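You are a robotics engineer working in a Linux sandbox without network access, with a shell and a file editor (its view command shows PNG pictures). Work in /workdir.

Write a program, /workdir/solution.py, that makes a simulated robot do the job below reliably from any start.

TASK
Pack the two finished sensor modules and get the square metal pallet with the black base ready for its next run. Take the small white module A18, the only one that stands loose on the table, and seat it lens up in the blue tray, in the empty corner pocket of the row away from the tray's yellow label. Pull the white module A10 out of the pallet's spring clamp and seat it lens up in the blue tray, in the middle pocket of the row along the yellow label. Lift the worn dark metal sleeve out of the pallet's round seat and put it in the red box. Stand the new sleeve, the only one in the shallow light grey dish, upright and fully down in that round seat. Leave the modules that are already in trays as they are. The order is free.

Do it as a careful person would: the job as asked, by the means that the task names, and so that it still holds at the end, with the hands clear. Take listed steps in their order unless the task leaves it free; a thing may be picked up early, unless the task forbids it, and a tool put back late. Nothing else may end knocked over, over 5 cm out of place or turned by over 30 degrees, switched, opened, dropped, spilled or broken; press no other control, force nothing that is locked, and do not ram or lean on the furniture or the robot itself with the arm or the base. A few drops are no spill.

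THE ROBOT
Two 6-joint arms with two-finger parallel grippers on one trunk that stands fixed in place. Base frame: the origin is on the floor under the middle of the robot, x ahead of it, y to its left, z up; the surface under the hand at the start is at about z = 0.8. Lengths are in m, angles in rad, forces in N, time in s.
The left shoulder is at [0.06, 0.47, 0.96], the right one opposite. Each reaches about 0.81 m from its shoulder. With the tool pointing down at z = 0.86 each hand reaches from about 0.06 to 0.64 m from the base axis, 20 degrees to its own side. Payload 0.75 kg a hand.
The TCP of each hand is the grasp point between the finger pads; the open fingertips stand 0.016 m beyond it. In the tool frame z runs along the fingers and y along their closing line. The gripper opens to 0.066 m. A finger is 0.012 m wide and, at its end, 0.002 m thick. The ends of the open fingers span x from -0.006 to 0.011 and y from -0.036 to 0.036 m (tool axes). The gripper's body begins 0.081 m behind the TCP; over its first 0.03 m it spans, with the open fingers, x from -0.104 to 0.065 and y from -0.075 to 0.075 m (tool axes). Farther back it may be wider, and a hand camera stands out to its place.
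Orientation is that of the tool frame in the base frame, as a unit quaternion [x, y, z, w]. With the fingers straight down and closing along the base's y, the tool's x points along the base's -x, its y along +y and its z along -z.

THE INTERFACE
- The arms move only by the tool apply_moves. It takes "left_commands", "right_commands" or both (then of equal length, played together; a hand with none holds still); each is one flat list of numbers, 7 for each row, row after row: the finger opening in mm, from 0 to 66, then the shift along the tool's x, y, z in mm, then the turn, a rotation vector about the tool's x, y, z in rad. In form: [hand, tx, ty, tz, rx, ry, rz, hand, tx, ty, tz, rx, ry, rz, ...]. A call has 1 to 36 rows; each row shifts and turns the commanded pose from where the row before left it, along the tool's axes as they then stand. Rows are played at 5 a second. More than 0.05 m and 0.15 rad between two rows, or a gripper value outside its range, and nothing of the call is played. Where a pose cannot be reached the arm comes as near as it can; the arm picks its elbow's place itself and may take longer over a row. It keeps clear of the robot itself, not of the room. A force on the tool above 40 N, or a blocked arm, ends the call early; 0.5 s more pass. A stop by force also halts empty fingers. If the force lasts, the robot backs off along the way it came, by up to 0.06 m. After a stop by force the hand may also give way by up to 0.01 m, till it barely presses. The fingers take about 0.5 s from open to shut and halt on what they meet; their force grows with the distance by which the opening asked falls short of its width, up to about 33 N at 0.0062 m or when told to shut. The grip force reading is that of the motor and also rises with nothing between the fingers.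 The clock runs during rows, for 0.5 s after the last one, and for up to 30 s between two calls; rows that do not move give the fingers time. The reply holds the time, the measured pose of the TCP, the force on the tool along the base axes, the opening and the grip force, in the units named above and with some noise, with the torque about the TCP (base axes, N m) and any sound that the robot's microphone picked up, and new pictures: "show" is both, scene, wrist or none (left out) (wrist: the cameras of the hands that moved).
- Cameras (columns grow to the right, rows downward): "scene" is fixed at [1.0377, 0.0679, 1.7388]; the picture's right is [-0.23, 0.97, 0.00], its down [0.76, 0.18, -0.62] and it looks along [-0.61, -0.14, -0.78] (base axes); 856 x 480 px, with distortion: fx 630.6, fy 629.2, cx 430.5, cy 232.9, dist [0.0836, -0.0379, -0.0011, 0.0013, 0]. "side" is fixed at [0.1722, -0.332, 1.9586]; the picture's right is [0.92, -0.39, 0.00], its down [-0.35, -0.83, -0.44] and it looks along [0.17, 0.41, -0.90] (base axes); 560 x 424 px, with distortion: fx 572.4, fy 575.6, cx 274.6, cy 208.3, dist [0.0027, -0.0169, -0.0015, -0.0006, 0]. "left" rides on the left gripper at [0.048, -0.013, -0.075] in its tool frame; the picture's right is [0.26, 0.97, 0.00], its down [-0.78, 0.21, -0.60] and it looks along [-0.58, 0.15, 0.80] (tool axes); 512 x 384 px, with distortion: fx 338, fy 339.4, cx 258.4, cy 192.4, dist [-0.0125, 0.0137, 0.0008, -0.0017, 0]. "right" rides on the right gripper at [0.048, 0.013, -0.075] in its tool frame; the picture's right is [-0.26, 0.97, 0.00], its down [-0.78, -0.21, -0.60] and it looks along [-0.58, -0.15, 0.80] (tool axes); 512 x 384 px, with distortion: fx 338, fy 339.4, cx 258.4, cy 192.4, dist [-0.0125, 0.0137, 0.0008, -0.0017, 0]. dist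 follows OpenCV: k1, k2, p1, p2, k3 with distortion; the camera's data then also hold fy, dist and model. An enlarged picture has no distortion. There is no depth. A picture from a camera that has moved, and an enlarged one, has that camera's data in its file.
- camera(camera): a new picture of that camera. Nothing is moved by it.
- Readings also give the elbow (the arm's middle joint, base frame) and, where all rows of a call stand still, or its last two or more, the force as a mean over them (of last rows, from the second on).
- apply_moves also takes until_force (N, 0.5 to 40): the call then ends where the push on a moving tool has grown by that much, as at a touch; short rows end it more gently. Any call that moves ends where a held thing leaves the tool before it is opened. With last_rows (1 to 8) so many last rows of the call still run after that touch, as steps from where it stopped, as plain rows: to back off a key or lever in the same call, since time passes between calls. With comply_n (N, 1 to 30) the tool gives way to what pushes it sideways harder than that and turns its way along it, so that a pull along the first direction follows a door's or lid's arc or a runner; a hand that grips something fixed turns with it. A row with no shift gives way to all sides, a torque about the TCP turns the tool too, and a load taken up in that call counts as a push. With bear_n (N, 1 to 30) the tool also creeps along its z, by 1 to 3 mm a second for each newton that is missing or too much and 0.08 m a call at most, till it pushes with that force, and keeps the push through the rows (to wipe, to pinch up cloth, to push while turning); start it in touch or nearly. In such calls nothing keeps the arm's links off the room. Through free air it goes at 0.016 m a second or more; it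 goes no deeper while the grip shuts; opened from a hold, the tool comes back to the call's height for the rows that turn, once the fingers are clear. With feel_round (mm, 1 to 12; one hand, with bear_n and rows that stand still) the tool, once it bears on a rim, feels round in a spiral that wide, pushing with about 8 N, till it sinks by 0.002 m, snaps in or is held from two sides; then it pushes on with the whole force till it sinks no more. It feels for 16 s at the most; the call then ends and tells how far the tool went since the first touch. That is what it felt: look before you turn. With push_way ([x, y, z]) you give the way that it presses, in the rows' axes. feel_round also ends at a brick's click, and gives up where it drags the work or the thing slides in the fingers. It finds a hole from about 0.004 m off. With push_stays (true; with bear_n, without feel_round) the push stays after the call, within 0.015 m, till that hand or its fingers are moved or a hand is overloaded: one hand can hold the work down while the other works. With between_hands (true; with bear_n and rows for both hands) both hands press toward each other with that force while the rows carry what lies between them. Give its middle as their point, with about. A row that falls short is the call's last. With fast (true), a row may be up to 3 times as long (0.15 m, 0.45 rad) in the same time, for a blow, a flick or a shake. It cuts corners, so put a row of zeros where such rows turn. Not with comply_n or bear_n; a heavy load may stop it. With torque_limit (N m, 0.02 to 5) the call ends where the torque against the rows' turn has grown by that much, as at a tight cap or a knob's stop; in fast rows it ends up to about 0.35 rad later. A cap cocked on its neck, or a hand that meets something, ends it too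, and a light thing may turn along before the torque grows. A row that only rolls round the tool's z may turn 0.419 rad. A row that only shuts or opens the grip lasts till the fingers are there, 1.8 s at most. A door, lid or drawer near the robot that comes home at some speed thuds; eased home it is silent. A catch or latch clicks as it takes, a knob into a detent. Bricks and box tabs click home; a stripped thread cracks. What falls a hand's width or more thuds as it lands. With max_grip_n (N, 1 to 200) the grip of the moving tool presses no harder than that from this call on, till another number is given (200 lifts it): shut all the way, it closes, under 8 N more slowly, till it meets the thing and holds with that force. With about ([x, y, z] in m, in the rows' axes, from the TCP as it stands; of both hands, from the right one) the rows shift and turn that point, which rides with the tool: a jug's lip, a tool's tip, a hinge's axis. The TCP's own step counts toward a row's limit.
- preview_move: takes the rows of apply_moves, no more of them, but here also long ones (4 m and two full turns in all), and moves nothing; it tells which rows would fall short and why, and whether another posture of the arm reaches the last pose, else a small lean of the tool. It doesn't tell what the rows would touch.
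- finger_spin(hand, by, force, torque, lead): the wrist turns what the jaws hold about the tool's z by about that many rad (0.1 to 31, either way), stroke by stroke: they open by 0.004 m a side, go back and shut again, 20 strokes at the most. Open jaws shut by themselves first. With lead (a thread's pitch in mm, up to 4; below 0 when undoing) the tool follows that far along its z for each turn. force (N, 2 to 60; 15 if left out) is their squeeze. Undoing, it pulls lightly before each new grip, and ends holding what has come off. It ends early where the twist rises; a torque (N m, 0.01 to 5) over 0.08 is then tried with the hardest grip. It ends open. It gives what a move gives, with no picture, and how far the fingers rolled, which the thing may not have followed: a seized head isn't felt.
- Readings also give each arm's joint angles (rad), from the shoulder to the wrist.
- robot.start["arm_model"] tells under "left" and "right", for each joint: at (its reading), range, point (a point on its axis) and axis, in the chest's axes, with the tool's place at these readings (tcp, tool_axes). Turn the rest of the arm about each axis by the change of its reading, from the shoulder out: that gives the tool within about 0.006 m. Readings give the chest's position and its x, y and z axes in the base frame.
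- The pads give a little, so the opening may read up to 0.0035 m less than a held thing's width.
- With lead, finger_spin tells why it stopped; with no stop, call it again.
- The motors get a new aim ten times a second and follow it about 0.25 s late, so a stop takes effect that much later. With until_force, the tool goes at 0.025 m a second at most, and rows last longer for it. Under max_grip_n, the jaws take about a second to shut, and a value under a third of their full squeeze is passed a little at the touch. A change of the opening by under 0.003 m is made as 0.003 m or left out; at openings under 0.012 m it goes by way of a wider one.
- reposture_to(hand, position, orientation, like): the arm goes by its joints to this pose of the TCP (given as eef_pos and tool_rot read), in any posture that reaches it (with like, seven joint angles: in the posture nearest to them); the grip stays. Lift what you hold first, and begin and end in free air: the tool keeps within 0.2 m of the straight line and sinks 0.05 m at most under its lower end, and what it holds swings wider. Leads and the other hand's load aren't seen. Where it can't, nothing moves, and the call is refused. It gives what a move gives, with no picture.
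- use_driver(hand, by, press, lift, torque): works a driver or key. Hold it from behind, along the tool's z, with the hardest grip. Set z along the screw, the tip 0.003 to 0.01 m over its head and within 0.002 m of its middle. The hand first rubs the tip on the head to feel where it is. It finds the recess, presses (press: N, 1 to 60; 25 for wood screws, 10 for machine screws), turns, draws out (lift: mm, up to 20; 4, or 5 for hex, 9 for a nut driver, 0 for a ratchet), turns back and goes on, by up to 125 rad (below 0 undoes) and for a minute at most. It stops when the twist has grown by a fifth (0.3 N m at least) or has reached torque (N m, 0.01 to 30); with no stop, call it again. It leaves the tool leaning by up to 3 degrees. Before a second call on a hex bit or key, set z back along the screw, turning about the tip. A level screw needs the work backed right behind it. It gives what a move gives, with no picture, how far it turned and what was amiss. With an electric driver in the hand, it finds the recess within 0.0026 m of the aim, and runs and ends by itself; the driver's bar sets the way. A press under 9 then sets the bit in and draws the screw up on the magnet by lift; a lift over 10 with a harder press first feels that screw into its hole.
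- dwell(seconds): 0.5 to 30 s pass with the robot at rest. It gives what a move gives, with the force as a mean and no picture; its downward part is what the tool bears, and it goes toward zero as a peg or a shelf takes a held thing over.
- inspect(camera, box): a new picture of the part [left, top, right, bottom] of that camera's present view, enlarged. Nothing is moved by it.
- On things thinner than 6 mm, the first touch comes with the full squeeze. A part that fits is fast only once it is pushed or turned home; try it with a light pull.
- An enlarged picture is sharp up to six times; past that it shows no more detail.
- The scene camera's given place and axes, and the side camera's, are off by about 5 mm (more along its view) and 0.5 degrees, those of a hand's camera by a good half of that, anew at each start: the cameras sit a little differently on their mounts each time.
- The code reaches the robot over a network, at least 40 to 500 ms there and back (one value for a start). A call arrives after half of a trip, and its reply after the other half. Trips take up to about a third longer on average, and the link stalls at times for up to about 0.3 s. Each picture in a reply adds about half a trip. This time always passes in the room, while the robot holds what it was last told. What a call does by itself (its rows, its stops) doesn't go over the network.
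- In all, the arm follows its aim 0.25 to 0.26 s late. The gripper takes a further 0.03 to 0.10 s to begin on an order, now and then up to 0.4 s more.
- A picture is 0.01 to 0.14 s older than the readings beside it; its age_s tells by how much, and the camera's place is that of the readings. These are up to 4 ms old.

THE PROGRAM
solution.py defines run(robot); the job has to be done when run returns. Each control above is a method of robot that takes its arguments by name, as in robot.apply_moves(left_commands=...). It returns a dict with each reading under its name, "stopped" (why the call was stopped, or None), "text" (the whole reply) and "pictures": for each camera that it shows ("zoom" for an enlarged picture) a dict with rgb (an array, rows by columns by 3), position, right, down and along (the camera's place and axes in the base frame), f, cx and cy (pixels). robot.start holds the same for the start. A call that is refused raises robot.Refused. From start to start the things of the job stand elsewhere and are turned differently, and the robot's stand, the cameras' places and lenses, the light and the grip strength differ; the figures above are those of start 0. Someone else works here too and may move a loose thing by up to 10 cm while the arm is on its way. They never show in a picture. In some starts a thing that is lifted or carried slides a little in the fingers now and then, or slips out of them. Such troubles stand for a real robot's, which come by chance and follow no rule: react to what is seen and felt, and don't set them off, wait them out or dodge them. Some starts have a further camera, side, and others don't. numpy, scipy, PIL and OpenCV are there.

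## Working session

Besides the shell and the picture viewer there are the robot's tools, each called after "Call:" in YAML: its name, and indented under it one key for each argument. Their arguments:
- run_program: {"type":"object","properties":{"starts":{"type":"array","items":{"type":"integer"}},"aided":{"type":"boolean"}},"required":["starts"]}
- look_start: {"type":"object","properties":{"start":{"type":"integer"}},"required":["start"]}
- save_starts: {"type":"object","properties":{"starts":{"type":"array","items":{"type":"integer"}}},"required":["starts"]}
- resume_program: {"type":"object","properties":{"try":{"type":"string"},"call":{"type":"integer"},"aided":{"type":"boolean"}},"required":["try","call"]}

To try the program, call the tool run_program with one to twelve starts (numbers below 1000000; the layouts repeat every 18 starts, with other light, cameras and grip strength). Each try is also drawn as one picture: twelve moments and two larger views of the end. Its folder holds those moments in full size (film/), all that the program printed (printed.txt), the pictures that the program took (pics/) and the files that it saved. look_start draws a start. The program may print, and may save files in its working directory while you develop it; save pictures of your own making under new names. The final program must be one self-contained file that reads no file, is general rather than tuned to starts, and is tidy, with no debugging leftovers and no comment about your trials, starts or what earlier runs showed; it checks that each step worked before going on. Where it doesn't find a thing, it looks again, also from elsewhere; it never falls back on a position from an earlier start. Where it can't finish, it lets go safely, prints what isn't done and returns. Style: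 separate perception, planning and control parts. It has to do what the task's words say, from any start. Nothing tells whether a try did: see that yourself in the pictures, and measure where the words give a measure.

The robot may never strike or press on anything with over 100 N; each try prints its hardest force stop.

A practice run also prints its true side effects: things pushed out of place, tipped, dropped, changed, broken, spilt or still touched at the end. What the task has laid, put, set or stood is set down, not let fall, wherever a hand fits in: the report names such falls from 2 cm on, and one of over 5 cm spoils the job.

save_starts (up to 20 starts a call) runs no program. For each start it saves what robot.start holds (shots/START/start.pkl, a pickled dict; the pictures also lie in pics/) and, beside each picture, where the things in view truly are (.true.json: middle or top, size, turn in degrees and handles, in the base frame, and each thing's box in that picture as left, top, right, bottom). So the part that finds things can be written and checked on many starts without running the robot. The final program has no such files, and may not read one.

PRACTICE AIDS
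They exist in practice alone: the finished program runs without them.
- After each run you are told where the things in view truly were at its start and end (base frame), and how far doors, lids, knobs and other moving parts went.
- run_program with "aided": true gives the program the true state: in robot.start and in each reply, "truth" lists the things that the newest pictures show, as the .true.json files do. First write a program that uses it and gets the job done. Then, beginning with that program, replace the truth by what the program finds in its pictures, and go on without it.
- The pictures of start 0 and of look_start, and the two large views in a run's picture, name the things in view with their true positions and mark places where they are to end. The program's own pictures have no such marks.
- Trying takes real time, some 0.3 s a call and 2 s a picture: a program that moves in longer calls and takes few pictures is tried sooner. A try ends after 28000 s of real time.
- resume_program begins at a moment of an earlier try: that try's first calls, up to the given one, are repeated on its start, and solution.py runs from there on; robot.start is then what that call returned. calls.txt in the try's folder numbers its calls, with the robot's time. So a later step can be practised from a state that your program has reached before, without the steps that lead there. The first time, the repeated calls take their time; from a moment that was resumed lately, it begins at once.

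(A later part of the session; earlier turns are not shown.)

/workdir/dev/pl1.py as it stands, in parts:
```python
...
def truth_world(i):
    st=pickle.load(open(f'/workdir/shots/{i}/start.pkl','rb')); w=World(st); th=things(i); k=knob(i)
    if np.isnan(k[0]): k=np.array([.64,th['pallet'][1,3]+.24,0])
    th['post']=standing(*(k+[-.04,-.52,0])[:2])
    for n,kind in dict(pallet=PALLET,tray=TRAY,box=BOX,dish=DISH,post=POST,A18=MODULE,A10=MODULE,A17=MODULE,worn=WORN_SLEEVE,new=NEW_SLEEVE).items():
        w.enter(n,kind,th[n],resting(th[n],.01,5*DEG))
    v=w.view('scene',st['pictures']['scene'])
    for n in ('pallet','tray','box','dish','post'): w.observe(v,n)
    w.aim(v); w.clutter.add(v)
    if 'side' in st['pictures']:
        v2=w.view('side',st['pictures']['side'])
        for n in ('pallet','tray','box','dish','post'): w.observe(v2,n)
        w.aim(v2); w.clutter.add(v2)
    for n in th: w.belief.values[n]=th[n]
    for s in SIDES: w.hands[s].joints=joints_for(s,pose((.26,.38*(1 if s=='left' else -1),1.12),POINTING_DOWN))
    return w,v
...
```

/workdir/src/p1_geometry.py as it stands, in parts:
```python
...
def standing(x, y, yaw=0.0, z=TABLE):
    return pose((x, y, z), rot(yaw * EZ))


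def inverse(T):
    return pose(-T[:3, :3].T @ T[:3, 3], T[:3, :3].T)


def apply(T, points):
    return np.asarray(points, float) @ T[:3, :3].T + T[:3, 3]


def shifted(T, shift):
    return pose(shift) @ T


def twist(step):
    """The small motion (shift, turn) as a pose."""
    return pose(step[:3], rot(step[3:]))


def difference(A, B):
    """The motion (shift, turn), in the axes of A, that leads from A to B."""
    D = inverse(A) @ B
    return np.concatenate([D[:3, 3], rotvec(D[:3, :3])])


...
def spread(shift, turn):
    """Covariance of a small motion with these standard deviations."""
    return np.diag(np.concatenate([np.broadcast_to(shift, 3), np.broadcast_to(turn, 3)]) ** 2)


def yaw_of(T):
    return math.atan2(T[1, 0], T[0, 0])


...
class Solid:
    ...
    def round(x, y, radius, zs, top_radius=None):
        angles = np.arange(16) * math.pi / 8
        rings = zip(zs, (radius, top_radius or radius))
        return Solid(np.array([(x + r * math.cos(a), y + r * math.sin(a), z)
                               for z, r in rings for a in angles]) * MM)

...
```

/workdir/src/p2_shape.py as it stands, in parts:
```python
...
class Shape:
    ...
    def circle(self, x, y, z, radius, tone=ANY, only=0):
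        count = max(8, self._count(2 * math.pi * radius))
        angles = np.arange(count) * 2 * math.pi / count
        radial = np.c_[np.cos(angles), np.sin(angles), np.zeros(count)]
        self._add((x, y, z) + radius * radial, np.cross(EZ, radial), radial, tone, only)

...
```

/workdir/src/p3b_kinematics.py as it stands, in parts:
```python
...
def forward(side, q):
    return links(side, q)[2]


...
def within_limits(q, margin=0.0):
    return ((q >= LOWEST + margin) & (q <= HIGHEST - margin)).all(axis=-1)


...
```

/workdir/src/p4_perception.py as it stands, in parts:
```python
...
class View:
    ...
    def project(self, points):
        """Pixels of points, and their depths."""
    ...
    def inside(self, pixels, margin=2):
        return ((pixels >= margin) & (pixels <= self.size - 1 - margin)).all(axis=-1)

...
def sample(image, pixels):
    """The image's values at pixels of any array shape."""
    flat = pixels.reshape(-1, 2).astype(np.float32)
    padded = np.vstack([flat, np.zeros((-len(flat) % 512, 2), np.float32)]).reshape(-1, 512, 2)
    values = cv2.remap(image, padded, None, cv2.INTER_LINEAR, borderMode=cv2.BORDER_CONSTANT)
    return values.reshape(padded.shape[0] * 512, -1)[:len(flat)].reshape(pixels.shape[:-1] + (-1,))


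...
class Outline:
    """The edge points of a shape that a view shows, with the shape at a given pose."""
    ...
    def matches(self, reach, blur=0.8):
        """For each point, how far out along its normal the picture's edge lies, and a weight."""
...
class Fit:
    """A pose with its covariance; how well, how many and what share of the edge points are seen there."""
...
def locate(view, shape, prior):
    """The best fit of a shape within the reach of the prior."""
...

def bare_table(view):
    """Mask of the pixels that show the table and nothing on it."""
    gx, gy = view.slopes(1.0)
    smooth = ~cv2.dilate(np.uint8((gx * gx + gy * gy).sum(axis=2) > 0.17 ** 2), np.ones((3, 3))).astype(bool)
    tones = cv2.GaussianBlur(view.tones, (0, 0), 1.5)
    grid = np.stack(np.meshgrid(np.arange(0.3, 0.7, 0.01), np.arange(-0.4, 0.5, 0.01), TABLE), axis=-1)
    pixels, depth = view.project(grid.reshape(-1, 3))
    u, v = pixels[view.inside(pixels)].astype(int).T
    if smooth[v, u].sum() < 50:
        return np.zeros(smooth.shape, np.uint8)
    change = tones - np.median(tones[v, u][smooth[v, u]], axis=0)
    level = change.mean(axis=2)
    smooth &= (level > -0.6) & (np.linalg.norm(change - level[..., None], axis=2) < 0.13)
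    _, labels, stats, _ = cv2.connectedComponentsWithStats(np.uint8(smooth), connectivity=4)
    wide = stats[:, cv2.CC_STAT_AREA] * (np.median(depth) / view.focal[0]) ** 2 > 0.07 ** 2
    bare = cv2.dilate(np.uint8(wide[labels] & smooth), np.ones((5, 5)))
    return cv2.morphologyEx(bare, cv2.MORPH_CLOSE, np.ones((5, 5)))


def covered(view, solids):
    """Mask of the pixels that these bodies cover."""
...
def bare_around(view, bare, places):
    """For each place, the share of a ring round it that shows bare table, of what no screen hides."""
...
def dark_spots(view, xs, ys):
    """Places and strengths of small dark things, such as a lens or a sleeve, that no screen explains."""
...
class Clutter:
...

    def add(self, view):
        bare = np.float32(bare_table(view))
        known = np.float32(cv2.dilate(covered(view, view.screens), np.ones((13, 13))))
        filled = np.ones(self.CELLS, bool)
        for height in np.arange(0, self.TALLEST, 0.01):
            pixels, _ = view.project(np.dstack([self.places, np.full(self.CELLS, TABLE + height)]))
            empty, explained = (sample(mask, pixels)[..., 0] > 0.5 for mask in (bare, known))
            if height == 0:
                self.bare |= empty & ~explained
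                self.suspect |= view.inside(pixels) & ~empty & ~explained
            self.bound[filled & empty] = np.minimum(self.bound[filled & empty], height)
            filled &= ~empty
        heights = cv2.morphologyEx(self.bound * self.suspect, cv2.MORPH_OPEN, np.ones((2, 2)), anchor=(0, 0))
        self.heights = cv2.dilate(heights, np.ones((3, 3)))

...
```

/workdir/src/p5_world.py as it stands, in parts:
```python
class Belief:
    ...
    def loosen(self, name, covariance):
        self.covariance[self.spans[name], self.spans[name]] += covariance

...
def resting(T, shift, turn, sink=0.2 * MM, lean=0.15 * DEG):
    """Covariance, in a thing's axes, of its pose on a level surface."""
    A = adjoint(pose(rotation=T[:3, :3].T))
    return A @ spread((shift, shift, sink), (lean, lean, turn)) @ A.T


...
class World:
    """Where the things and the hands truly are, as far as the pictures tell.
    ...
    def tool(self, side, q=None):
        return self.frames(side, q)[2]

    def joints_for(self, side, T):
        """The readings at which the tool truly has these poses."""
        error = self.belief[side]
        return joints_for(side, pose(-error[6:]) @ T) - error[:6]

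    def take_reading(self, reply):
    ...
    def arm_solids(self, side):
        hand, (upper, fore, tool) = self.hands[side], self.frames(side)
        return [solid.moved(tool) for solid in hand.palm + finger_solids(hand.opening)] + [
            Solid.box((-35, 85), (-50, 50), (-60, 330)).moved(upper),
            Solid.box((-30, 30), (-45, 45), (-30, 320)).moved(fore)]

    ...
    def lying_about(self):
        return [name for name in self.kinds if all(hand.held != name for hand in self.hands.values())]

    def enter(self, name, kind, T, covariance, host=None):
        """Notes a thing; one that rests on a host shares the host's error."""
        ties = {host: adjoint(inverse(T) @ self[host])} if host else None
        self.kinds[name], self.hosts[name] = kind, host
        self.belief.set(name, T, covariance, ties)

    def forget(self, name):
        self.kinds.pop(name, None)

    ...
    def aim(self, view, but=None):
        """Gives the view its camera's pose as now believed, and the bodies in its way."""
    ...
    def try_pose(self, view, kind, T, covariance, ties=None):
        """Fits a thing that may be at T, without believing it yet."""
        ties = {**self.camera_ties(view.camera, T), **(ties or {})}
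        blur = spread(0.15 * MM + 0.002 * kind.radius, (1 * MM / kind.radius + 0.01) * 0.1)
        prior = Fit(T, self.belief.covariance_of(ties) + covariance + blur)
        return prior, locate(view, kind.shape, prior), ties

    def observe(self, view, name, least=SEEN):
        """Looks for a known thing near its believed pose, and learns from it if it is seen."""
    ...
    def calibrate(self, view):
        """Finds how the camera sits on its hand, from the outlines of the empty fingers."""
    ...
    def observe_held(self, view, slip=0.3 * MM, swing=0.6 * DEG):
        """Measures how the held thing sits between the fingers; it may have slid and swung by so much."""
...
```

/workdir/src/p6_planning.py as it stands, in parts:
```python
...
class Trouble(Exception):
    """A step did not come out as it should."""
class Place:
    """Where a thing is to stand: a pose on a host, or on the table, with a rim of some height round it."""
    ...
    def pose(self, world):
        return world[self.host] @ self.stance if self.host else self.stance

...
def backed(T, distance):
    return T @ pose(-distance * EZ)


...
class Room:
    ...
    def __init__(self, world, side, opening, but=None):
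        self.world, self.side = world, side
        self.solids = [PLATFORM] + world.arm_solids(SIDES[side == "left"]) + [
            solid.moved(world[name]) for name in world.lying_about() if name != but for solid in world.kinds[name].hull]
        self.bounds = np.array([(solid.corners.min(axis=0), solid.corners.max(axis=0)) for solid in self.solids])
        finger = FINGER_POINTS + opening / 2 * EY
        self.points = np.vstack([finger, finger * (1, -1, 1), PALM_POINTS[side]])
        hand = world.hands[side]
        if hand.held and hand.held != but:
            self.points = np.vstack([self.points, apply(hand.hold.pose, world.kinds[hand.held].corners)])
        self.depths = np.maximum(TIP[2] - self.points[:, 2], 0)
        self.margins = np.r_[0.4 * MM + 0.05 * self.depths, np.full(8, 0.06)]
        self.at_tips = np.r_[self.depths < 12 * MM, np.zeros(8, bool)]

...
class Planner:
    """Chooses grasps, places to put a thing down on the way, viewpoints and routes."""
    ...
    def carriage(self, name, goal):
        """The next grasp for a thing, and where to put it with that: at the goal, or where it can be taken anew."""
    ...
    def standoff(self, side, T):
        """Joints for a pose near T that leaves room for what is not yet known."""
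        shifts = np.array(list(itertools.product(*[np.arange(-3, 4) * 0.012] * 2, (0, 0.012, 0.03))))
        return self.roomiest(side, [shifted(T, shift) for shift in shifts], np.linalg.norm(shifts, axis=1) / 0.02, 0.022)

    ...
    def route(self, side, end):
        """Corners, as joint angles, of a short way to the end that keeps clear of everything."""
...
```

View /workdir/v/a.png

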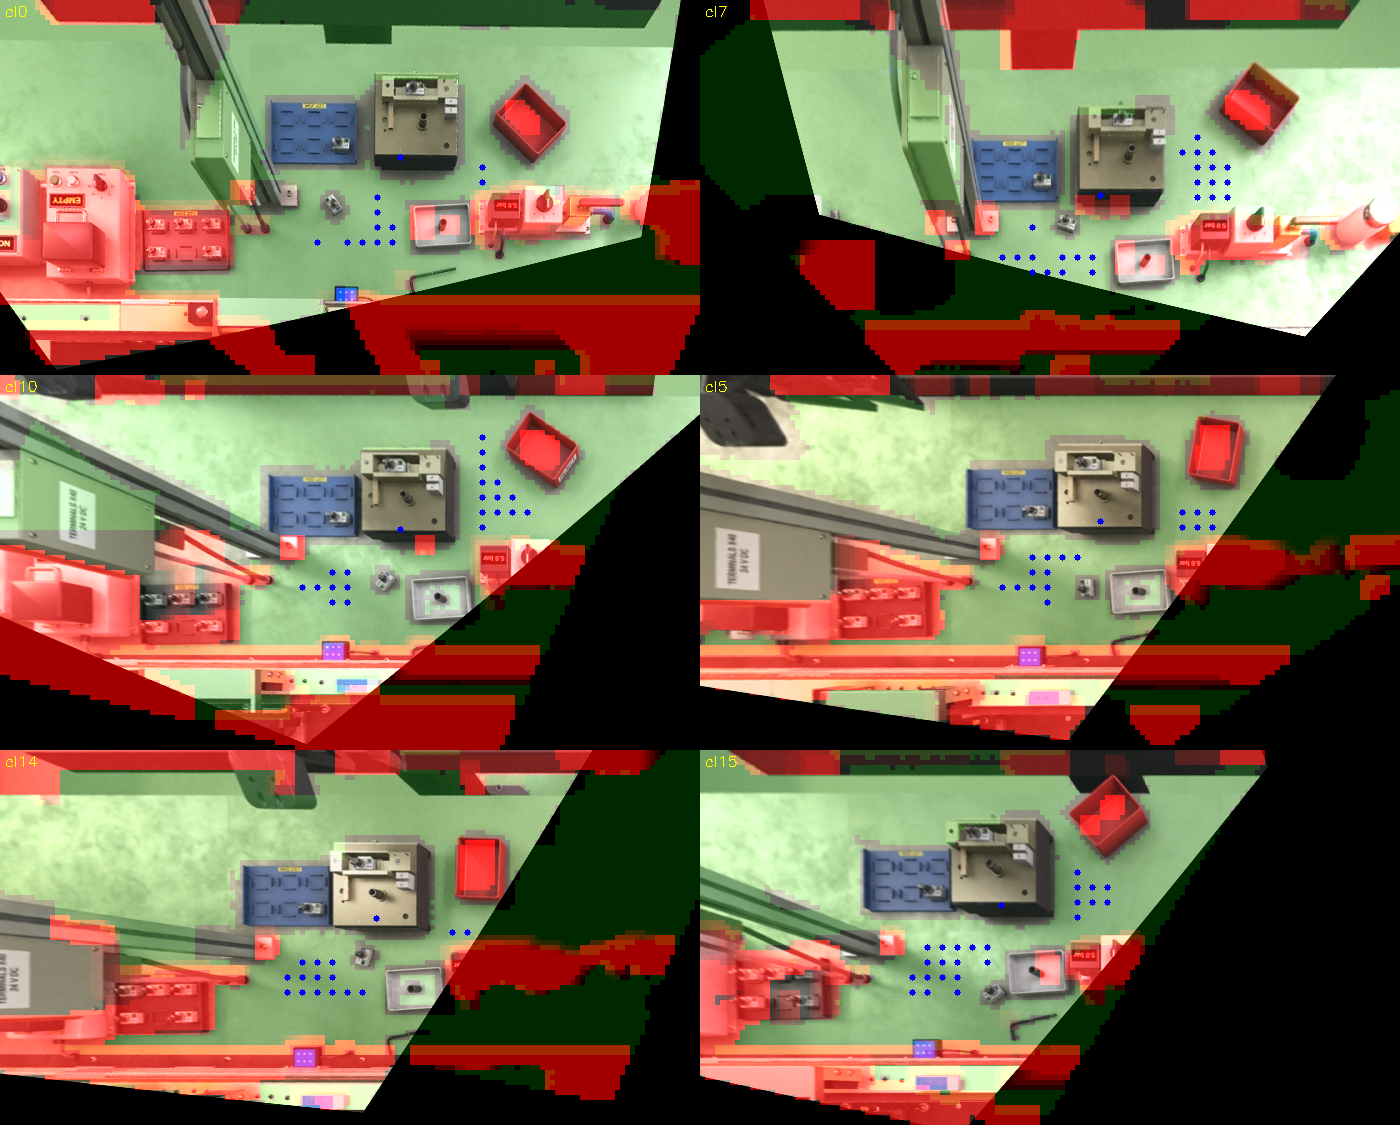

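```bash
cd /workdir && python3 - <<'E'
p='/workdir/src/p4_perception.py'
s=open(p).read()
s=s.replace('''    def add(self, view):
        bare = np.float32(bare_table(view))
        known = np.float32(cv2.dilate(covered(view, view.screens), np.ones((13, 13))))
''','''    def add(self, view, known_solids):
        bare = np.float32(bare_table(view))
        known = np.float32(cv2.dilate(covered(view, view.screens + known_solids), np.ones((17, 17))))
''')
open(p,'w').write(s)
p='/workdir/src/p5_world.py'
s=open(p).read()
s=s.replace('''    def enter(self,''','''    def hulls(self, but=None):
        return [solid.moved(self[name]) for name in self.lying_about() if name != but
                for solid in self.kinds[name].hull]

    def enter(self,''')
open(p,'w').write(s)
p='/workdir/src/p6_planning.py'
s=open(p).read()
s=s.replace('''world.arm_solids(SIDES[side == "left"]) + [
            solid.moved(world[name]) for name in world.lying_about() if name != but for solid in world.kinds[name].hull]''','''world.arm_solids(SIDES[side == "left"]) + world.hulls(but)''')
open(p,'w').write(s)
E
sed -i 's/w.clutter.add(v)/w.clutter.add(v,w.hulls())/; s/w.clutter.add(v2)/w.clutter.add(v2,w.hulls())/' dev/pl1.py
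cat > src/p7_control.py <<'E'


# ======================================================================== control

class Arm:
    """Drives one arm to wanted joint readings, against the sag and the friction of its soft joints.

    A joint comes to rest short of its command by its sag, and by its friction against the way it went.
    Both are learnt from each free move, and added to the commands.
    """

    FRICTION = np.array([4, 14, 9, 10, 5, 7]) * 1e-3
    WIDEST, MOST_ROWS = 0.066, 36

    def __init__(self, robot, world, side):
        self.robot, self.world, self.side, self.hand = robot, world, side, world.hands[side]
        self.command, self.opening = self.hand.joints.copy(), self.WIDEST
        self.play = np.c_[np.zeros(6), self.FRICTION]
        self.doubt = np.tile(np.diag([0.004, 0.003]) ** 2, (6, 1, 1))

    def _rows(self, commands):
        """Rows that lead through these joint commands, each with the command that it ends on."""
        rows, last = [], self.command
        for command in commands:
            whole = difference(forward(self.side, last), forward(self.side, command))
            count = 1 + int(max(np.linalg.norm(whole[:3]) / 0.045, np.linalg.norm(whole[3:]) / 0.135))
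            stops = np.linspace(last, command, count + 1)
            poses = forward(self.side, stops)
            for A, B, stop in zip(poses, poses[1:], stops[1:]):
                step = difference(A, B)
                rows.append(([self.opening / MM, *(step[:3] / MM), *step[3:]], stop))
            last = command
        return rows

    def _play(self, commands, show):
        rows = self._rows(commands)
        while rows:
            batch, rows = rows[:self.MOST_ROWS], rows[self.MOST_ROWS:]
            numbers = [float(number) for row, _ in batch for number in row]
            reply = self.robot.apply_moves(**{self.side + "_commands": numbers},
                                           show="wrist" if show and not rows else "none")
            self.world.take_reading(reply)
            self.command = batch[-1][1]
            if reply["stopped"] or "out of reach" in reply["text"]:
                self.command = self.hand.joints.copy()
                raise Trouble(f"the {self.side} arm did not get there ({reply['stopped'] or 'out of reach'})")
        return self.world.view(self.side, reply["pictures"][self.side]) if show else None

    def _learn(self, wanted, ways, travel):
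        for joint, (way, miss) in enumerate(zip(ways, wanted - self.hand.joints)):
            doubt = self.doubt[joint]
            doubt += np.diag([0.0004 + 0.003 * min(travel, 1), 0.0004 + 0.001 * min(travel, 1)]) ** 2
            if way:
                share = np.array([1, way])
                gain = doubt @ share / (share @ doubt @ share + 0.0012 ** 2)
                doubt -= np.outer(gain, share @ doubt)
                self.play[joint] += gain * np.clip(miss, -0.015, 0.015)
        self.play = np.clip(self.play, (-0.04, 0.001), (0.04, 0.04))

    def follow(self, path, show=True, free=True):
        """Goes through the joint readings of the path, a row for each; gives the hand's view at the end."""
        sag, friction = self.play.T
        commands, ways, last = [], np.zeros(6), self.hand.joints
        start = last.copy()
        for q in path:
            moved = np.abs(q - last) > 0.0008
            ways, last = np.where(moved, np.sign(q - last), ways), np.where(moved, q, last)
            commands.append(last + sag + ways * friction)
        view = self._play(commands + commands[-1:] * 3 + [last + sag], show)
        if free:
            self._learn(last, ways, np.abs(last - start).max())
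        return view

    def glide(self, T, pace=10 * MM, show=True, free=True):
        """Takes the tool along a straight line to where it truly is at T."""
        start = self.world.tool(self.side)
        step = difference(start, T)
        count = 1 + int(max(np.linalg.norm(step[:3]) / pace, np.linalg.norm(step[3:]) / 0.06))
        shares = np.sin(np.arange(1, count + 1) / count * math.pi / 2)
        path = self.world.joints_for(self.side, np.array([start @ twist(share * step) for share in shares]))
        if not within_limits(path).all():
            raise Trouble(f"the {self.side} arm cannot reach that far")
        return self.follow(path, show, free)

    def travel(self, corners, show=True):
        """Goes by straight stretches of its joints, easing in and out of each."""
        path = []
        for a, b in zip(corners, corners[1:]):
            tips = forward(self.side, np.linspace(a, b, 6))[:, :3, 3]
            length = np.linalg.norm(np.diff(tips, axis=0), axis=1).sum()
            count = 2 + int(max(length / 0.025, np.linalg.norm(b - a) / 0.09))
            shares = np.arange(1, count + 1) / count
            path.extend(a + np.outer(shares - 0.1 * np.sin(2 * math.pi * shares), b - a))
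        return self.follow(path, show)

    def grip(self, opening, show=False):
        self.opening = min(opening, self.WIDEST)
        return self._play([self.command] * 2, show)


class Scout:
    """Takes pictures, and finds the things in them."""

    AREA = (0.2, 0.78), (-0.5, 0.58)
    LARGE = {"pallet": PALLET, "tray": TRAY, "box": BOX, "dish": DISH, "post": POST}

    def __init__(self, robot, world):
        self.robot, self.world = robot, world

    def look(self, camera):
        return self.world.view(camera, self.robot.camera(camera=camera)["pictures"][camera])

    def close_up(self, view, points):
        """An enlarged picture of the part of a view that holds the points; None if it does not hold them."""
        pixels, depth = view.project(points)
        middle = (pixels.min(axis=0) + pixels.max(axis=0)) / 2
        if depth.min() < 0.02 or not view.inside(middle, -10):
            return None
        size = view.size * np.clip(((np.ptp(pixels, axis=0) + 24) / view.size).max(), 1 / 6, 1)
        corner = np.clip(middle - size / 2, 0, view.size - size)
        reply = self.robot.inspect(camera=view.camera, box=[int(n) for n in (*corner, *(corner + size))])
        return self.world.view(view.camera, reply["pictures"]["zoom"])

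    def study(self, view, names=None):
        """Learns from the large things that a view shows well."""
        for name in names or self.LARGE:
            if name in self.world:
                self.world.observe(view, name, least=0.3)

    def _confirm(self, view, kind, T, least):
        """Looks closely at what may be a thing at T; the close view if it is one."""
        close = self.close_up(view, apply(T, kind.sought.corners))
        if close is None:
            return None
        _, fit, _ = self.world.try_pose(close, kind, T, resting(T, 4 * MM, 4 * DEG))
        return close if fit.score >= least and fit.share > 0.25 else None

    def find_large(self, view, name, area=AREA):
        world, kind = self.world, self.LARGE[name]
        world.aim(view, but=name)
        for fit in search(view, kind, *area)[:2]:
            T = standing(*fit.pose[:2, 3], yaw_of(fit.pose))
            if fit.evidence > 0.12 and (name != "tray" or looks_blue(view, T)):
                guests = world.guests(name)
                world.forget(name)
                close = self._confirm(view, kind, T, 0.4)
                if close or fit.evidence > 0.45:
                    world.enter(name, kind, T, resting(T, 0.015, 5 * DEG))
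                    world.observe(close or view, name)
                    for guest, (guest_kind, stance) in guests.items():
                        world.enter(guest, guest_kind, world[name] @ stance, resting(stance, MM, 2 * DEG), name)
                    return True
        return False

    def find_small(self, view, name, kind, around, reach, host=None, level=0.0):
        """Looks closely for a module or a sleeve that stands within reach of a point."""
        world = self.world
        corners = around * (1, 1, 0) + np.array(list(itertools.product(*[(-reach - 0.02, reach + 0.02)] * 2,
                                                                       (TABLE + level, TABLE + level + 0.03))))
        close = self.close_up(view, corners)
        if close is None:
            return False
        world.aim(close, but=name)
        spans = [(middle - reach, middle + reach) for middle in around[:2]]
        fits = search(close, kind, *spans, stances=[pose(level * EZ)], count=6)
        if not fits or fits[0].evidence < 0.3:
            return False
        T = standing(*fits[0].pose[:2, 3], yaw_of(fits[0].pose), TABLE + level)
        world.enter(name, kind, T, resting(T, 0.01, 5 * DEG), host)
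        world.observe(close, name)
        return True

    def find_loose_module(self, view, name, area=AREA):
        self.world.aim(view, but=name)
        spots, strengths = dark_spots(view, *area)
        if not len(spots):
            return False
        bare = bare_around(view, bare_table(view), spots)
        for index in np.argsort(-np.minimum(strengths, 0.6) * bare ** 2)[:10]:
            if bare[index] > 0.4 and self.find_small(view, name, MODULE, np.append(spots[index], 0), 0.018):
                return True
        return False

    def find_in_pockets(self, view):
        """Which of the tray's pockets the view shows filled (True) or empty (False)."""
        world, found = self.world, {}
        close = self.close_up(view, apply(world["tray"], TRAY.corners))
        if close is None or world.observe(close, "tray").evidence < 0.25:
            return found
        for pocket, stance in POCKETS.items():
            world.aim(close, but=pocket)
            poses = [world["tray"] @ stance @ standing(0, 0, turn, 0) for turn in (0, math.pi)]
            fit = max((locate(close, MODULE.shape, Fit(T, resting(T, MM, 2 * DEG))) for T in poses),
                      key=lambda fit: fit.evidence)
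            if fit.share > 0.5 and fit.count > 60:
                found[pocket] = fit.score > 0.25
                if found[pocket]:
                    T = min(poses, key=lambda T: np.linalg.norm(difference(T, fit.pose)))
                    world.enter(pocket, MODULE, T, resting(T, MM, 2 * DEG), "tray")
        return found
E
cat > src/p8_job.py <<'E'


# ======================================================================== the job

class Job:
    def __init__(self, robot):
        self.world = World(robot.start)
        self.planner, self.scout = Planner(self.world), Scout(robot, self.world)
        self.arms = {side: Arm(robot, self.world, side) for side in SIDES}
        self.filled = {}

    def rest_joints(self, side):
        inward = -25 * DEG if side == "left" else 25 * DEG
        return joints_for(side, standing(*SHOULDER[side][:2], inward, 0) @ pose((0.22, 0, 1.1), POINTING_DOWN))

    def draw_back(self, side):
        start, rest = self.world.hands[side].joints, self.rest_joints(side)
        self.arms[side].travel([start, np.r_[start[0], rest[1:5], start[5]], rest], show=False)

    def go(self, side, joints, show=True):
        return self.arms[side].travel(self.planner.route(side, joints), show)

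    def park(self, side):
        if np.abs(self.world.hands[side].joints - self.rest_joints(side)).max() > 0.1:
            self.go(side, self.rest_joints(side), show=False)

    def survey(self):
        world, scout = self.world, self.scout
        for side in SIDES:
            self.draw_back(side)
        views = []
        for camera in (*world.given, *SIDES):
            view = scout.look(camera)
            if camera in SIDES:
                world.calibrate(view)
            scout.study(view)
            for name in scout.LARGE:
                if name not in world:
                    scout.find_large(view, name)
            if "tray" in world and len(self.filled) < len(POCKETS):
                self.filled = {**scout.find_in_pockets(view), **self.filled}
            if "dish" in world and "new" not in world:
                scout.find_small(view, "new", NEW_SLEEVE, world["dish"][:3, 3], 0.045, "dish", DISH_FLOOR[2, 3])
            if "A18" not in world:
                scout.find_loose_module(view, "A18")
            views.append(view)
        for name, kind, stance in (("A10", MODULE, CLAMP), ("worn", WORN_SLEEVE, SEAT)):
            world.enter(name, kind, world["pallet"] @ stance, resting(stance, 1.5 * MM, 2 * DEG), "pallet")
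        for view in views:
            world.aim(view)
            world.clutter.add(view, world.hulls())

    def check(self, view, name, large=()):
        """Learns from a view of the hand's camera, which has to show the thing where it is believed."""
        self.scout.study(view, [other for other in large if other != name] or [None])
        self.world.belief.loosen(name, spread(0.25 * MM, 0.2 * MM / self.world.kinds[name].radius))
        if self.world.observe(view, name).score < World.SEEN:
            raise Trouble(f"{name} is not seen where it was")

    def steer(self, side, wanted, point, check, slop, tries=5, free=True):
        """Moves the tool to a pose that the pictures keep correcting, till a point of it is near enough."""
        for _ in range(tries):
            check(self.arms[side].glide(wanted(), free=free))
            miss = apply(self.world.tool(side), point) - apply(wanted(), point)
            if np.linalg.norm(miss / slop) < 1:
                break
        return miss

    def pick(self, name, grasp):
        world, side = self.world, grasp.side
        arm, hand, host = self.arms[side], world.hands[side], world.hosts[name]
        self.park(SIDES[side == "left"])
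        arm.grip(grasp.width + Planner.SPREAD)

        def wanted(back):
            return lambda: backed(world[name] @ grasp.pose, back)

        def check(view):
            self.check(view, name, [host] if host else [])

        self.check(self.go(side, self.planner.standoff(side, wanted(0.085)())), name, self.scout.LARGE)
        self.steer(side, wanted(Planner.BACK), TIP, check, 3 * MM)
        self.steer(side, wanted(0.018), TIP, check, 1.5 * MM)
        self.steer(side, wanted(0), TIP, check, 1.0 * MM)
        hold = inverse(world.tool(side)) @ world[name]
        arm.grip(0)
        if abs(hand.opening - grasp.width + 1.5 * MM) > 4 * MM:
            raise Trouble(f"the fingers did not close on {name}")
        hand.held, hand.hold = name, Fit(hold, spread(MM, 2 * DEG))
        self.check_held(arm.glide(shifted(world.tool(side), Planner.LIFT * EZ), 6 * MM, free=False))

    def check_held(self, view):
        hand = self.world.hands[view.camera]
        for slip, swing in ((0.3 * MM, 0.6 * DEG), (3 * MM, 8 * DEG)):
            fit = self.world.observe_held(view, slip, swing)
            if fit.score > 0.25:
                hand.hold = fit
                return
        raise Trouble(f"{hand.held} is not seen in the hand")

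    def put(self, side, place):
        world, arm, hand = self.world, self.arms[side], self.world.hands[side]
        name = hand.held

        def wanted(height):
            return lambda: shifted(place.pose(world), height * EZ) @ inverse(hand.hold.pose)

        def check(view, large=()):
            self.check_held(view)
            if place.host:
                self.check(view, place.host, large)
            else:
                self.scout.study(view)

        check(self.go(side, self.planner.standoff(side, wanted(Planner.LIFT + 0.005)())), self.scout.LARGE)
        foot = hand.hold.pose[:3, 3]
        self.steer(side, wanted(place.rim + 0.012), foot, check, 2 * MM)
        self.steer(side, wanted(place.rim + 0.002), foot, check, np.array([0.5 * place.leeway] * 2 + [1.5 * MM]))
        self.steer(side, wanted(0), foot, check, np.array([1.5 * place.leeway] * 2 + [MM]), tries=3, free=False)
        T = world[name]
        arm.grip(hand.opening + 9 * MM)
        hand.held = None
        world.enter(name, world.kinds[name], T, spread(MM, 3 * DEG), place.host)
        view = arm.glide(backed(world.tool(side), Planner.BACK))
        self.check(view, name, [place.host] if place.host else [])

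    def transfer(self, name, goal):
        for _ in range(3):
            grasp, place = self.planner.carriage(name, goal)
            self.pick(name, grasp)
            grasp, place = self.planner.carriage(name, goal)
            self.put(grasp.side, place)
            if place.host == goal.host and np.allclose(place.stance[:3, 3], goal.stance[:3, 3]):
                return

    def run(self):
        self.survey()
        corner = next(pocket for pocket in ((1, -1), (1, 1)) if not self.filled.get(pocket, True))
        for name, goal in (("worn", Place("box", BOX_FLOOR)),
                           ("A10", Place("tray", POCKETS[-1, 0], 4 * MM, 1.5 * MM)),
                           ("A18", Place("tray", POCKETS[corner], 4 * MM, 1.5 * MM)),
                           ("new", Place("pallet", SEAT, 4.2 * MM, 1.3 * MM))):
            self.transfer(name, goal)
        for side in SIDES:
            self.park(side)


def run(robot):
    Job(robot).run()
E
python3 - <<'E'
p='/workdir/src/p4_perception.py'
s=open(p).read()
s=s.replace('''def bare_table(view):''','''def looks_blue(view, T):
    pixels, _ = view.project(apply(T, [(x, y, 5 * MM) for x in (-0.04, 0, 0.05) for y in (-0.07, -0.027, 0.027, 0.07)]))
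    return np.percentile(sample(view.tones, pixels) @ (-1, 0, 1), 60) > 0.35


def bare_table(view):''')
open(p,'w').write(s)
p='/workdir/src/p5_world.py'
s=open(p).read()
s=s.replace('''    def forget(self,''','''    def guests(self, host):
        """The kinds of the things that rest on a host, and their poses on it."""
        return {name: (self.kinds[name], inverse(self.belief[host]) @ self[name])
                for name in self.lying_about() if self.hosts[name] == host}

    def forget(self,''')
open(p,'w').write(s)
E
cat > dev/hooks.py <<'E'


# ---------------------------------------------------------------- dev hooks
import pickle as _pk, traceback as _tb, time as _time, os as _os
np.set_printoptions(precision=1, suppress=True, linewidth=200)
_LOG, _REC, _N = [], [], [0]
_DRAW = _os.environ.get("DRAW")


def _log(*a):
    _LOG.append(f"[{_N[0]}] " + " ".join(str(x) for x in a))


def _d(A, B):
    d = difference(A, B)
    return np.r_[d[:3] * 1000, d[3:] / DEG]


class _Robot:
    def __init__(s, r):
        s.r, s.start, s.Refused = r, r.start, r.Refused
        _REC.append(("start", {}, s._slim(r.start)))

    def _slim(s, rep):
        rep = dict(rep)
        rep["pictures"] = {k: dict(c, rgb=cv2.imencode(".png", np.asarray(c["rgb"]))[1]) if not _DRAW else None for k, c in rep.get("pictures", {}).items()}
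        return rep

    def __getattr__(s, name):
        def call(**kw):
            _N[0] += 1
            rep = getattr(s.r, name)(**kw)
            _REC.append((name, kw, s._slim(rep)))
            extra = [l for l in rep["text"].split("\n") if l and not l.startswith(("time", "left", "right", "chest"))]
            if name == "apply_moves" and extra: _log("TEXT", extra)
            if name == "apply_moves":
                side = "left" if "left_commands" in kw else "right"
                _log("move", side[0], "t=%.0f" % rep["time"], "rows", len(kw[side + "_commands"]) // 7, "open %.1f" % (rep[side + "_opening"] * 1000), "F", np.array(rep[side + "_wrist_force"]))
            return rep
        return call


def _overlay(view, shape, T, tag):
    if not _DRAW: return
    im = cv2.resize(view.rgb[..., ::-1].copy(), None, fx=2, fy=2, interpolation=cv2.INTER_CUBIC)
    o = Outline(view, shape, T)
    if len(o):
        for p, k in zip(o.pixels, o.matches(1.0)[1]):
            cv2.circle(im, tuple(np.round(((p + .5) * 2 - .5) * 8).astype(int)), 8, (0, 255, 0) if k > 0.4 else (0, 0, 255), -1, cv2.LINE_AA, 3)
    cv2.imwrite(f"{_DRAW}/{_N[0]:03d}_{tag}.jpg", im)


def _wrap(cls, name):
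    def deco(f):
        old = getattr(cls, name)
        setattr(cls, name, lambda *a, **k: f(old, *a, **k))
    return deco


@_wrap(World, "observe")
def _(old, w, view, name, **k):
    rel = inverse(view.pose) @ w[name]
    fit = old(w, view, name, **k)
    if fit.count:
        _log("  obs", view.camera[:2], name, "sc %.2f n %d sh %.2f" % (fit.score, fit.count, fit.share), "inn", _d(rel, inverse(view.pose) @ w[name]))
        _overlay(view, w.kinds[name].shape, w[name], str(name))
    return fit


@_wrap(World, "observe_held")
def _(old, w, view, *a, **k):
    h = w.hands[view.camera]
    fit = old(w, view, *a, **k)
    _log("  held", h.held, "sc %.2f n %d sh %.2f" % (fit.score, fit.count, fit.share), "inn", _d(h.hold.pose, fit.pose))
    _overlay(view, w.kinds[h.held].shape, w.tool(h.side) @ fit.pose, "held")
    return fit


@_wrap(World, "try_pose")
def _(old, w, view, kind, T, cov, ties=None):
    r = old(w, view, kind, T, cov, ties)
    if ties is None: _log("  try", view.camera[:2], (T[:2, 3] * 1000), "sc %.2f n %d sh %.2f" % (r[1].score, r[1].count, r[1].share))
    return r


@_wrap(World, "calibrate")
def _(old, w, view):
    m = w.hands[view.camera].mount
    fit = old(w, view)
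    _log("  cal", view.camera, "%.2f" % fit.score, _d(m, w.hands[view.camera].mount))
    return fit


@_wrap(Arm, "follow")
def _(old, a, path, *x, **k):
    q0 = a.hand.joints.copy()
    r = old(a, path, *x, **k)
    _log("  dq", np.round((path[-1] - q0) * 1000).astype(int), "miss", (path[-1] - a.hand.joints) * 1000, "mm", (forward(a.side, a.hand.joints) - forward(a.side, path[-1]))[:3, 3] * 1000)
    return r


@_wrap(Planner, "carriage")
def _(old, p, name, goal):
    g, pl = old(p, name, goal)
    _log("PLAN", name, g.side, "w %.0f tilt %.0f" % (g.width * 1000, math.degrees(math.asin(g.pose[2, 0]))), "to", pl.host, pl.pose(p.world)[:3, 3] * 1000, "yaw %.0f" % (yaw_of(pl.pose(p.world)) / DEG))
    return g, pl


@_wrap(Job, "steer")
def _(old, j, *a, **k):
    n = _N[0]
    r = old(j, *a, **k)
    _log("STEER", _N[0] - n, "miss", r * 1000)
    return r


@_wrap(Job, "put")
def _(old, j, side, place):
    name = j.world.hands[side].held
    r = old(j, side, place)
    _log("PUT", name, _d(place.pose(j.world), j.world[name]), "play", j.arms[side].play.T.ravel() * 1000, "err", j.world.belief[side][:6] / DEG, j.world.belief[side][6:] * 1000)
    return r


@_wrap(Job, "survey")
def _(old, j):
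    old(j)
    _log("SURVEY", {n: (*np.round(j.world[n][:2, 3] * 1000).astype(int).tolist(), round(yaw_of(j.world[n]) / DEG)) for n in j.world.kinds}, j.filled)


_search = search


def search(view, kind, *a, **k):
    r = _search(view, kind, *a, **k)
    _log("  search", view.camera, "r%.0f" % (kind.radius * 1000), [("%.2f" % f.evidence, *np.round(f.pose[:2, 3] * 1000).astype(int).tolist()) for f in r[:3]])
    return r


_run, _print = run, print


def print(*a):
    _log("PRINT", *a)
    _print(*a)


def run(robot):
    t0 = _time.process_time()
    try:
        _run(_Robot(robot))
    except BaseException:
        _log(_tb.format_exc())
        _print(_tb.format_exc()[-600:])
    finally:
        _log("cpu %.0f" % (_time.process_time() - t0))
        open(f"{_DRAW}/log.txt" if _DRAW else "log.txt", "w").write("\n".join(_LOG) + "\n")
        if not _DRAW: _pk.dump(_REC, open("rec.pkl", "wb"))
E
cat > build.sh <<'E'
#!/bin/sh
# ./build.sh -> final solution.py ; ./build.sh dev -> with logging hooks
cd /workdir
if [ "$1" = dev ]; then cat src/p*.py dev/hooks.py > solution.py; else cat src/p*.py > solution.py; fi
python3 -c "import ast;ast.parse(open('solution.py').read())"
E
chmod +x build.sh; ./build.sh dev
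cat > dev/replay.py <<'E'
# python3 dev/replay.py RUN [old]: replays recorded replies through the current (or that run's) code; overlays in /tmp/rp
import sys,os,pickle,glob,shutil,cv2
run_dir=glob.glob('/workdir/runs/'+sys.argv[1]+'*')[0]
shutil.rmtree('/tmp/rp',ignore_errors=True); os.makedirs('/tmp/rp'); os.environ['DRAW']='/tmp/rp'
src=open(run_dir+'/solution.py').read() if len(sys.argv)>2 else ''.join(open(f).read() for f in sorted(glob.glob('/workdir/src/p*.py'))+['/workdir/dev/hooks.py'])
open('/tmp/rp/src.py','w').write(src)
G={}; exec(compile(src,'/tmp/rp/src.py','exec'),G)
REC=pickle.load(open(run_dir+'/rec.pkl','rb'))
def fat(rep): return dict(rep,pictures={k:dict(c,rgb=cv2.imdecode(c['rgb'],1)) for k,c in rep['pictures'].items()})
class End(BaseException): pass
class Fake:
    class Refused(Exception): pass
    def __init__(s): s.start=fat(REC[0][2]); s.i=0
    def __getattr__(s,name):
        def call(**kw):
            s.i+=1
            if s.i>=len(REC) or REC[s.i][0]!=name: raise End(f'diverged at {s.i}')
            return fat(REC[s.i][2])
        return call
G['run'](Fake())
E
```

```text
(no output)
```

Call:
run_program:
  starts: [12]
  aided: true

```text
start 12: the program ran to its end; ended at 113 s after 30 calls; force stops 0; side effects: sleeve is still touched; picture: runs/007_start12/film.png
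truly, at the start (base frame, m): sensor module middle [0.411, 0.008, 0.814], turned 11.0 degrees; blue module tray back right pocket top [0.316, -0.124, 0.805], turned -90.0 degrees; sensor module middle [0.249, 0.126, 0.872], turned -90.0 degrees; blue module tray front middle pocket top [0.262, -0.07, 0.805], turned -90.0 degrees; worn lens sleeve middle [0.3, 0.142, 0.858], turned -90.0 degrees; red reject box middle [0.389, 0.359, 0.817], turned 4.0 degrees; lens sleeve middle [0.474, 0.185, 0.815], turned -90.0 degrees; round pallet seat top [0.3, 0.142, 0.847], turned -90.0 degrees; pressure knob middle [0.535, 0.37, 0.866], turned to 0.0 degrees (shut -90.0, open 45.0); sensor module middle [0.316, -0.016, 0.819], turned -90.0 degrees; blue module tray middle [0.289, -0.07, 0.807], turned -90.0 degrees; nest jaw middle [0.259, 0.095, 0.852], slid to 0.0004 (shut 0.0, open 0.006); air valve lever middle [0.535, 0.471, 0.865], turned to 0.0 degrees (shut 0.0, open 90.0); sleeve dish middle [0.474, 0.185, 0.808], turned -86.0 degrees; workpiece pallet middle [0.279, 0.13, 0.835], turned -90.0 degrees; hex key middle [0.579, 0.17, 0.802], turned -78.0 degrees
truly, at the end (base frame, m): sensor module middle [0.411, 0.008, 0.814], turned 11.0 degrees; blue module tray back right pocket top [0.316, -0.124, 0.805], turned -90.0 degrees; sensor module middle [0.249, 0.126, 0.872], turned -90.0 degrees; blue module tray front middle pocket top [0.262, -0.07, 0.805], turned -90.0 degrees; worn lens sleeve middle [0.388, 0.358, 0.82], turned -74.0 degrees; red reject box middle [0.389, 0.359, 0.817], turned 4.0 degrees; lens sleeve middle [0.474, 0.185, 0.815], turned -90.0 degrees; round pallet seat top [0.3, 0.142, 0.847], turned -90.0 degrees; pressure knob middle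 [0.535, 0.37, 0.866], turned to 0.0 degrees (shut -90.0, open 45.0); air valve lever middle [0.535, 0.471, 0.865], turned to 0.0 degrees (shut 0.0, open 90.0); sleeve dish middle [0.474, 0.185, 0.808], turned -86.0 degrees; workpiece pallet middle [0.279, 0.13, 0.835], turned -90.0 degrees; hex key middle [0.579, 0.17, 0.802], turned -78.0 degrees; alcohol dispenser middle [0.515, 0.6, 0.827], turned -90.0 degrees; alcohol dispenser dish middle [0.515, 0.6, 0.863], slid to -0.0 (shut 0.0, open 0.005); nest jaw middle [0.259, 0.095, 0.852], slid to 0.0004 (shut 0.0, open 0.006)
truly, parts that move: pressure knob turns from -90 (shut) to 45 (open) degrees: 0 at the start, 0 to 0 on the way, 0 at the end; nest jaw slides from 0 (shut) to 6 (open) mm: 0.4 at the start, 0.4 to 0.4 on the way, 0.4 at the end; air valve lever turns from 0 (shut) to 90 (open) degrees: 0 at the start, 0 to 0 on the way, 0 at the end; trim dial turns from -90 (shut) to 90 (open) degrees: 0 at the start, 0 to 0 on the way, 0 at the end; alcohol dispenser dish slides from 0 (shut) to 5 (open) mm: -0 at the start, -0 to -0 on the way, -0 at the end
.py", line 1763, in <lambda>
    setattr(cls, name, lambda *a, **k: f(old, *a, **k))
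                                       ~^^^^^^^^^^^^^^
  File "solution.py", line 1819, in _
    r = old(j, *a, **k)
  File "solution.py", line 1621, in steer
    check(self.arms[side].glide(wanted(), free=free))
    ~~~~~^^^^^^^^^^^^^^^^^^^^^^^^^^^^^^^^^^^^^^^^^^^^
  File "solution.py", line 1667, in check
    self.check_held(view)
    ~~~~~~~~~~~~~~~^^^^^^
  File "solution.py", line 1657, in check_held
    raise Trouble(f"{hand.held} is not seen in the hand")
<run_path>.Trouble: worn is not seen in the hand
```

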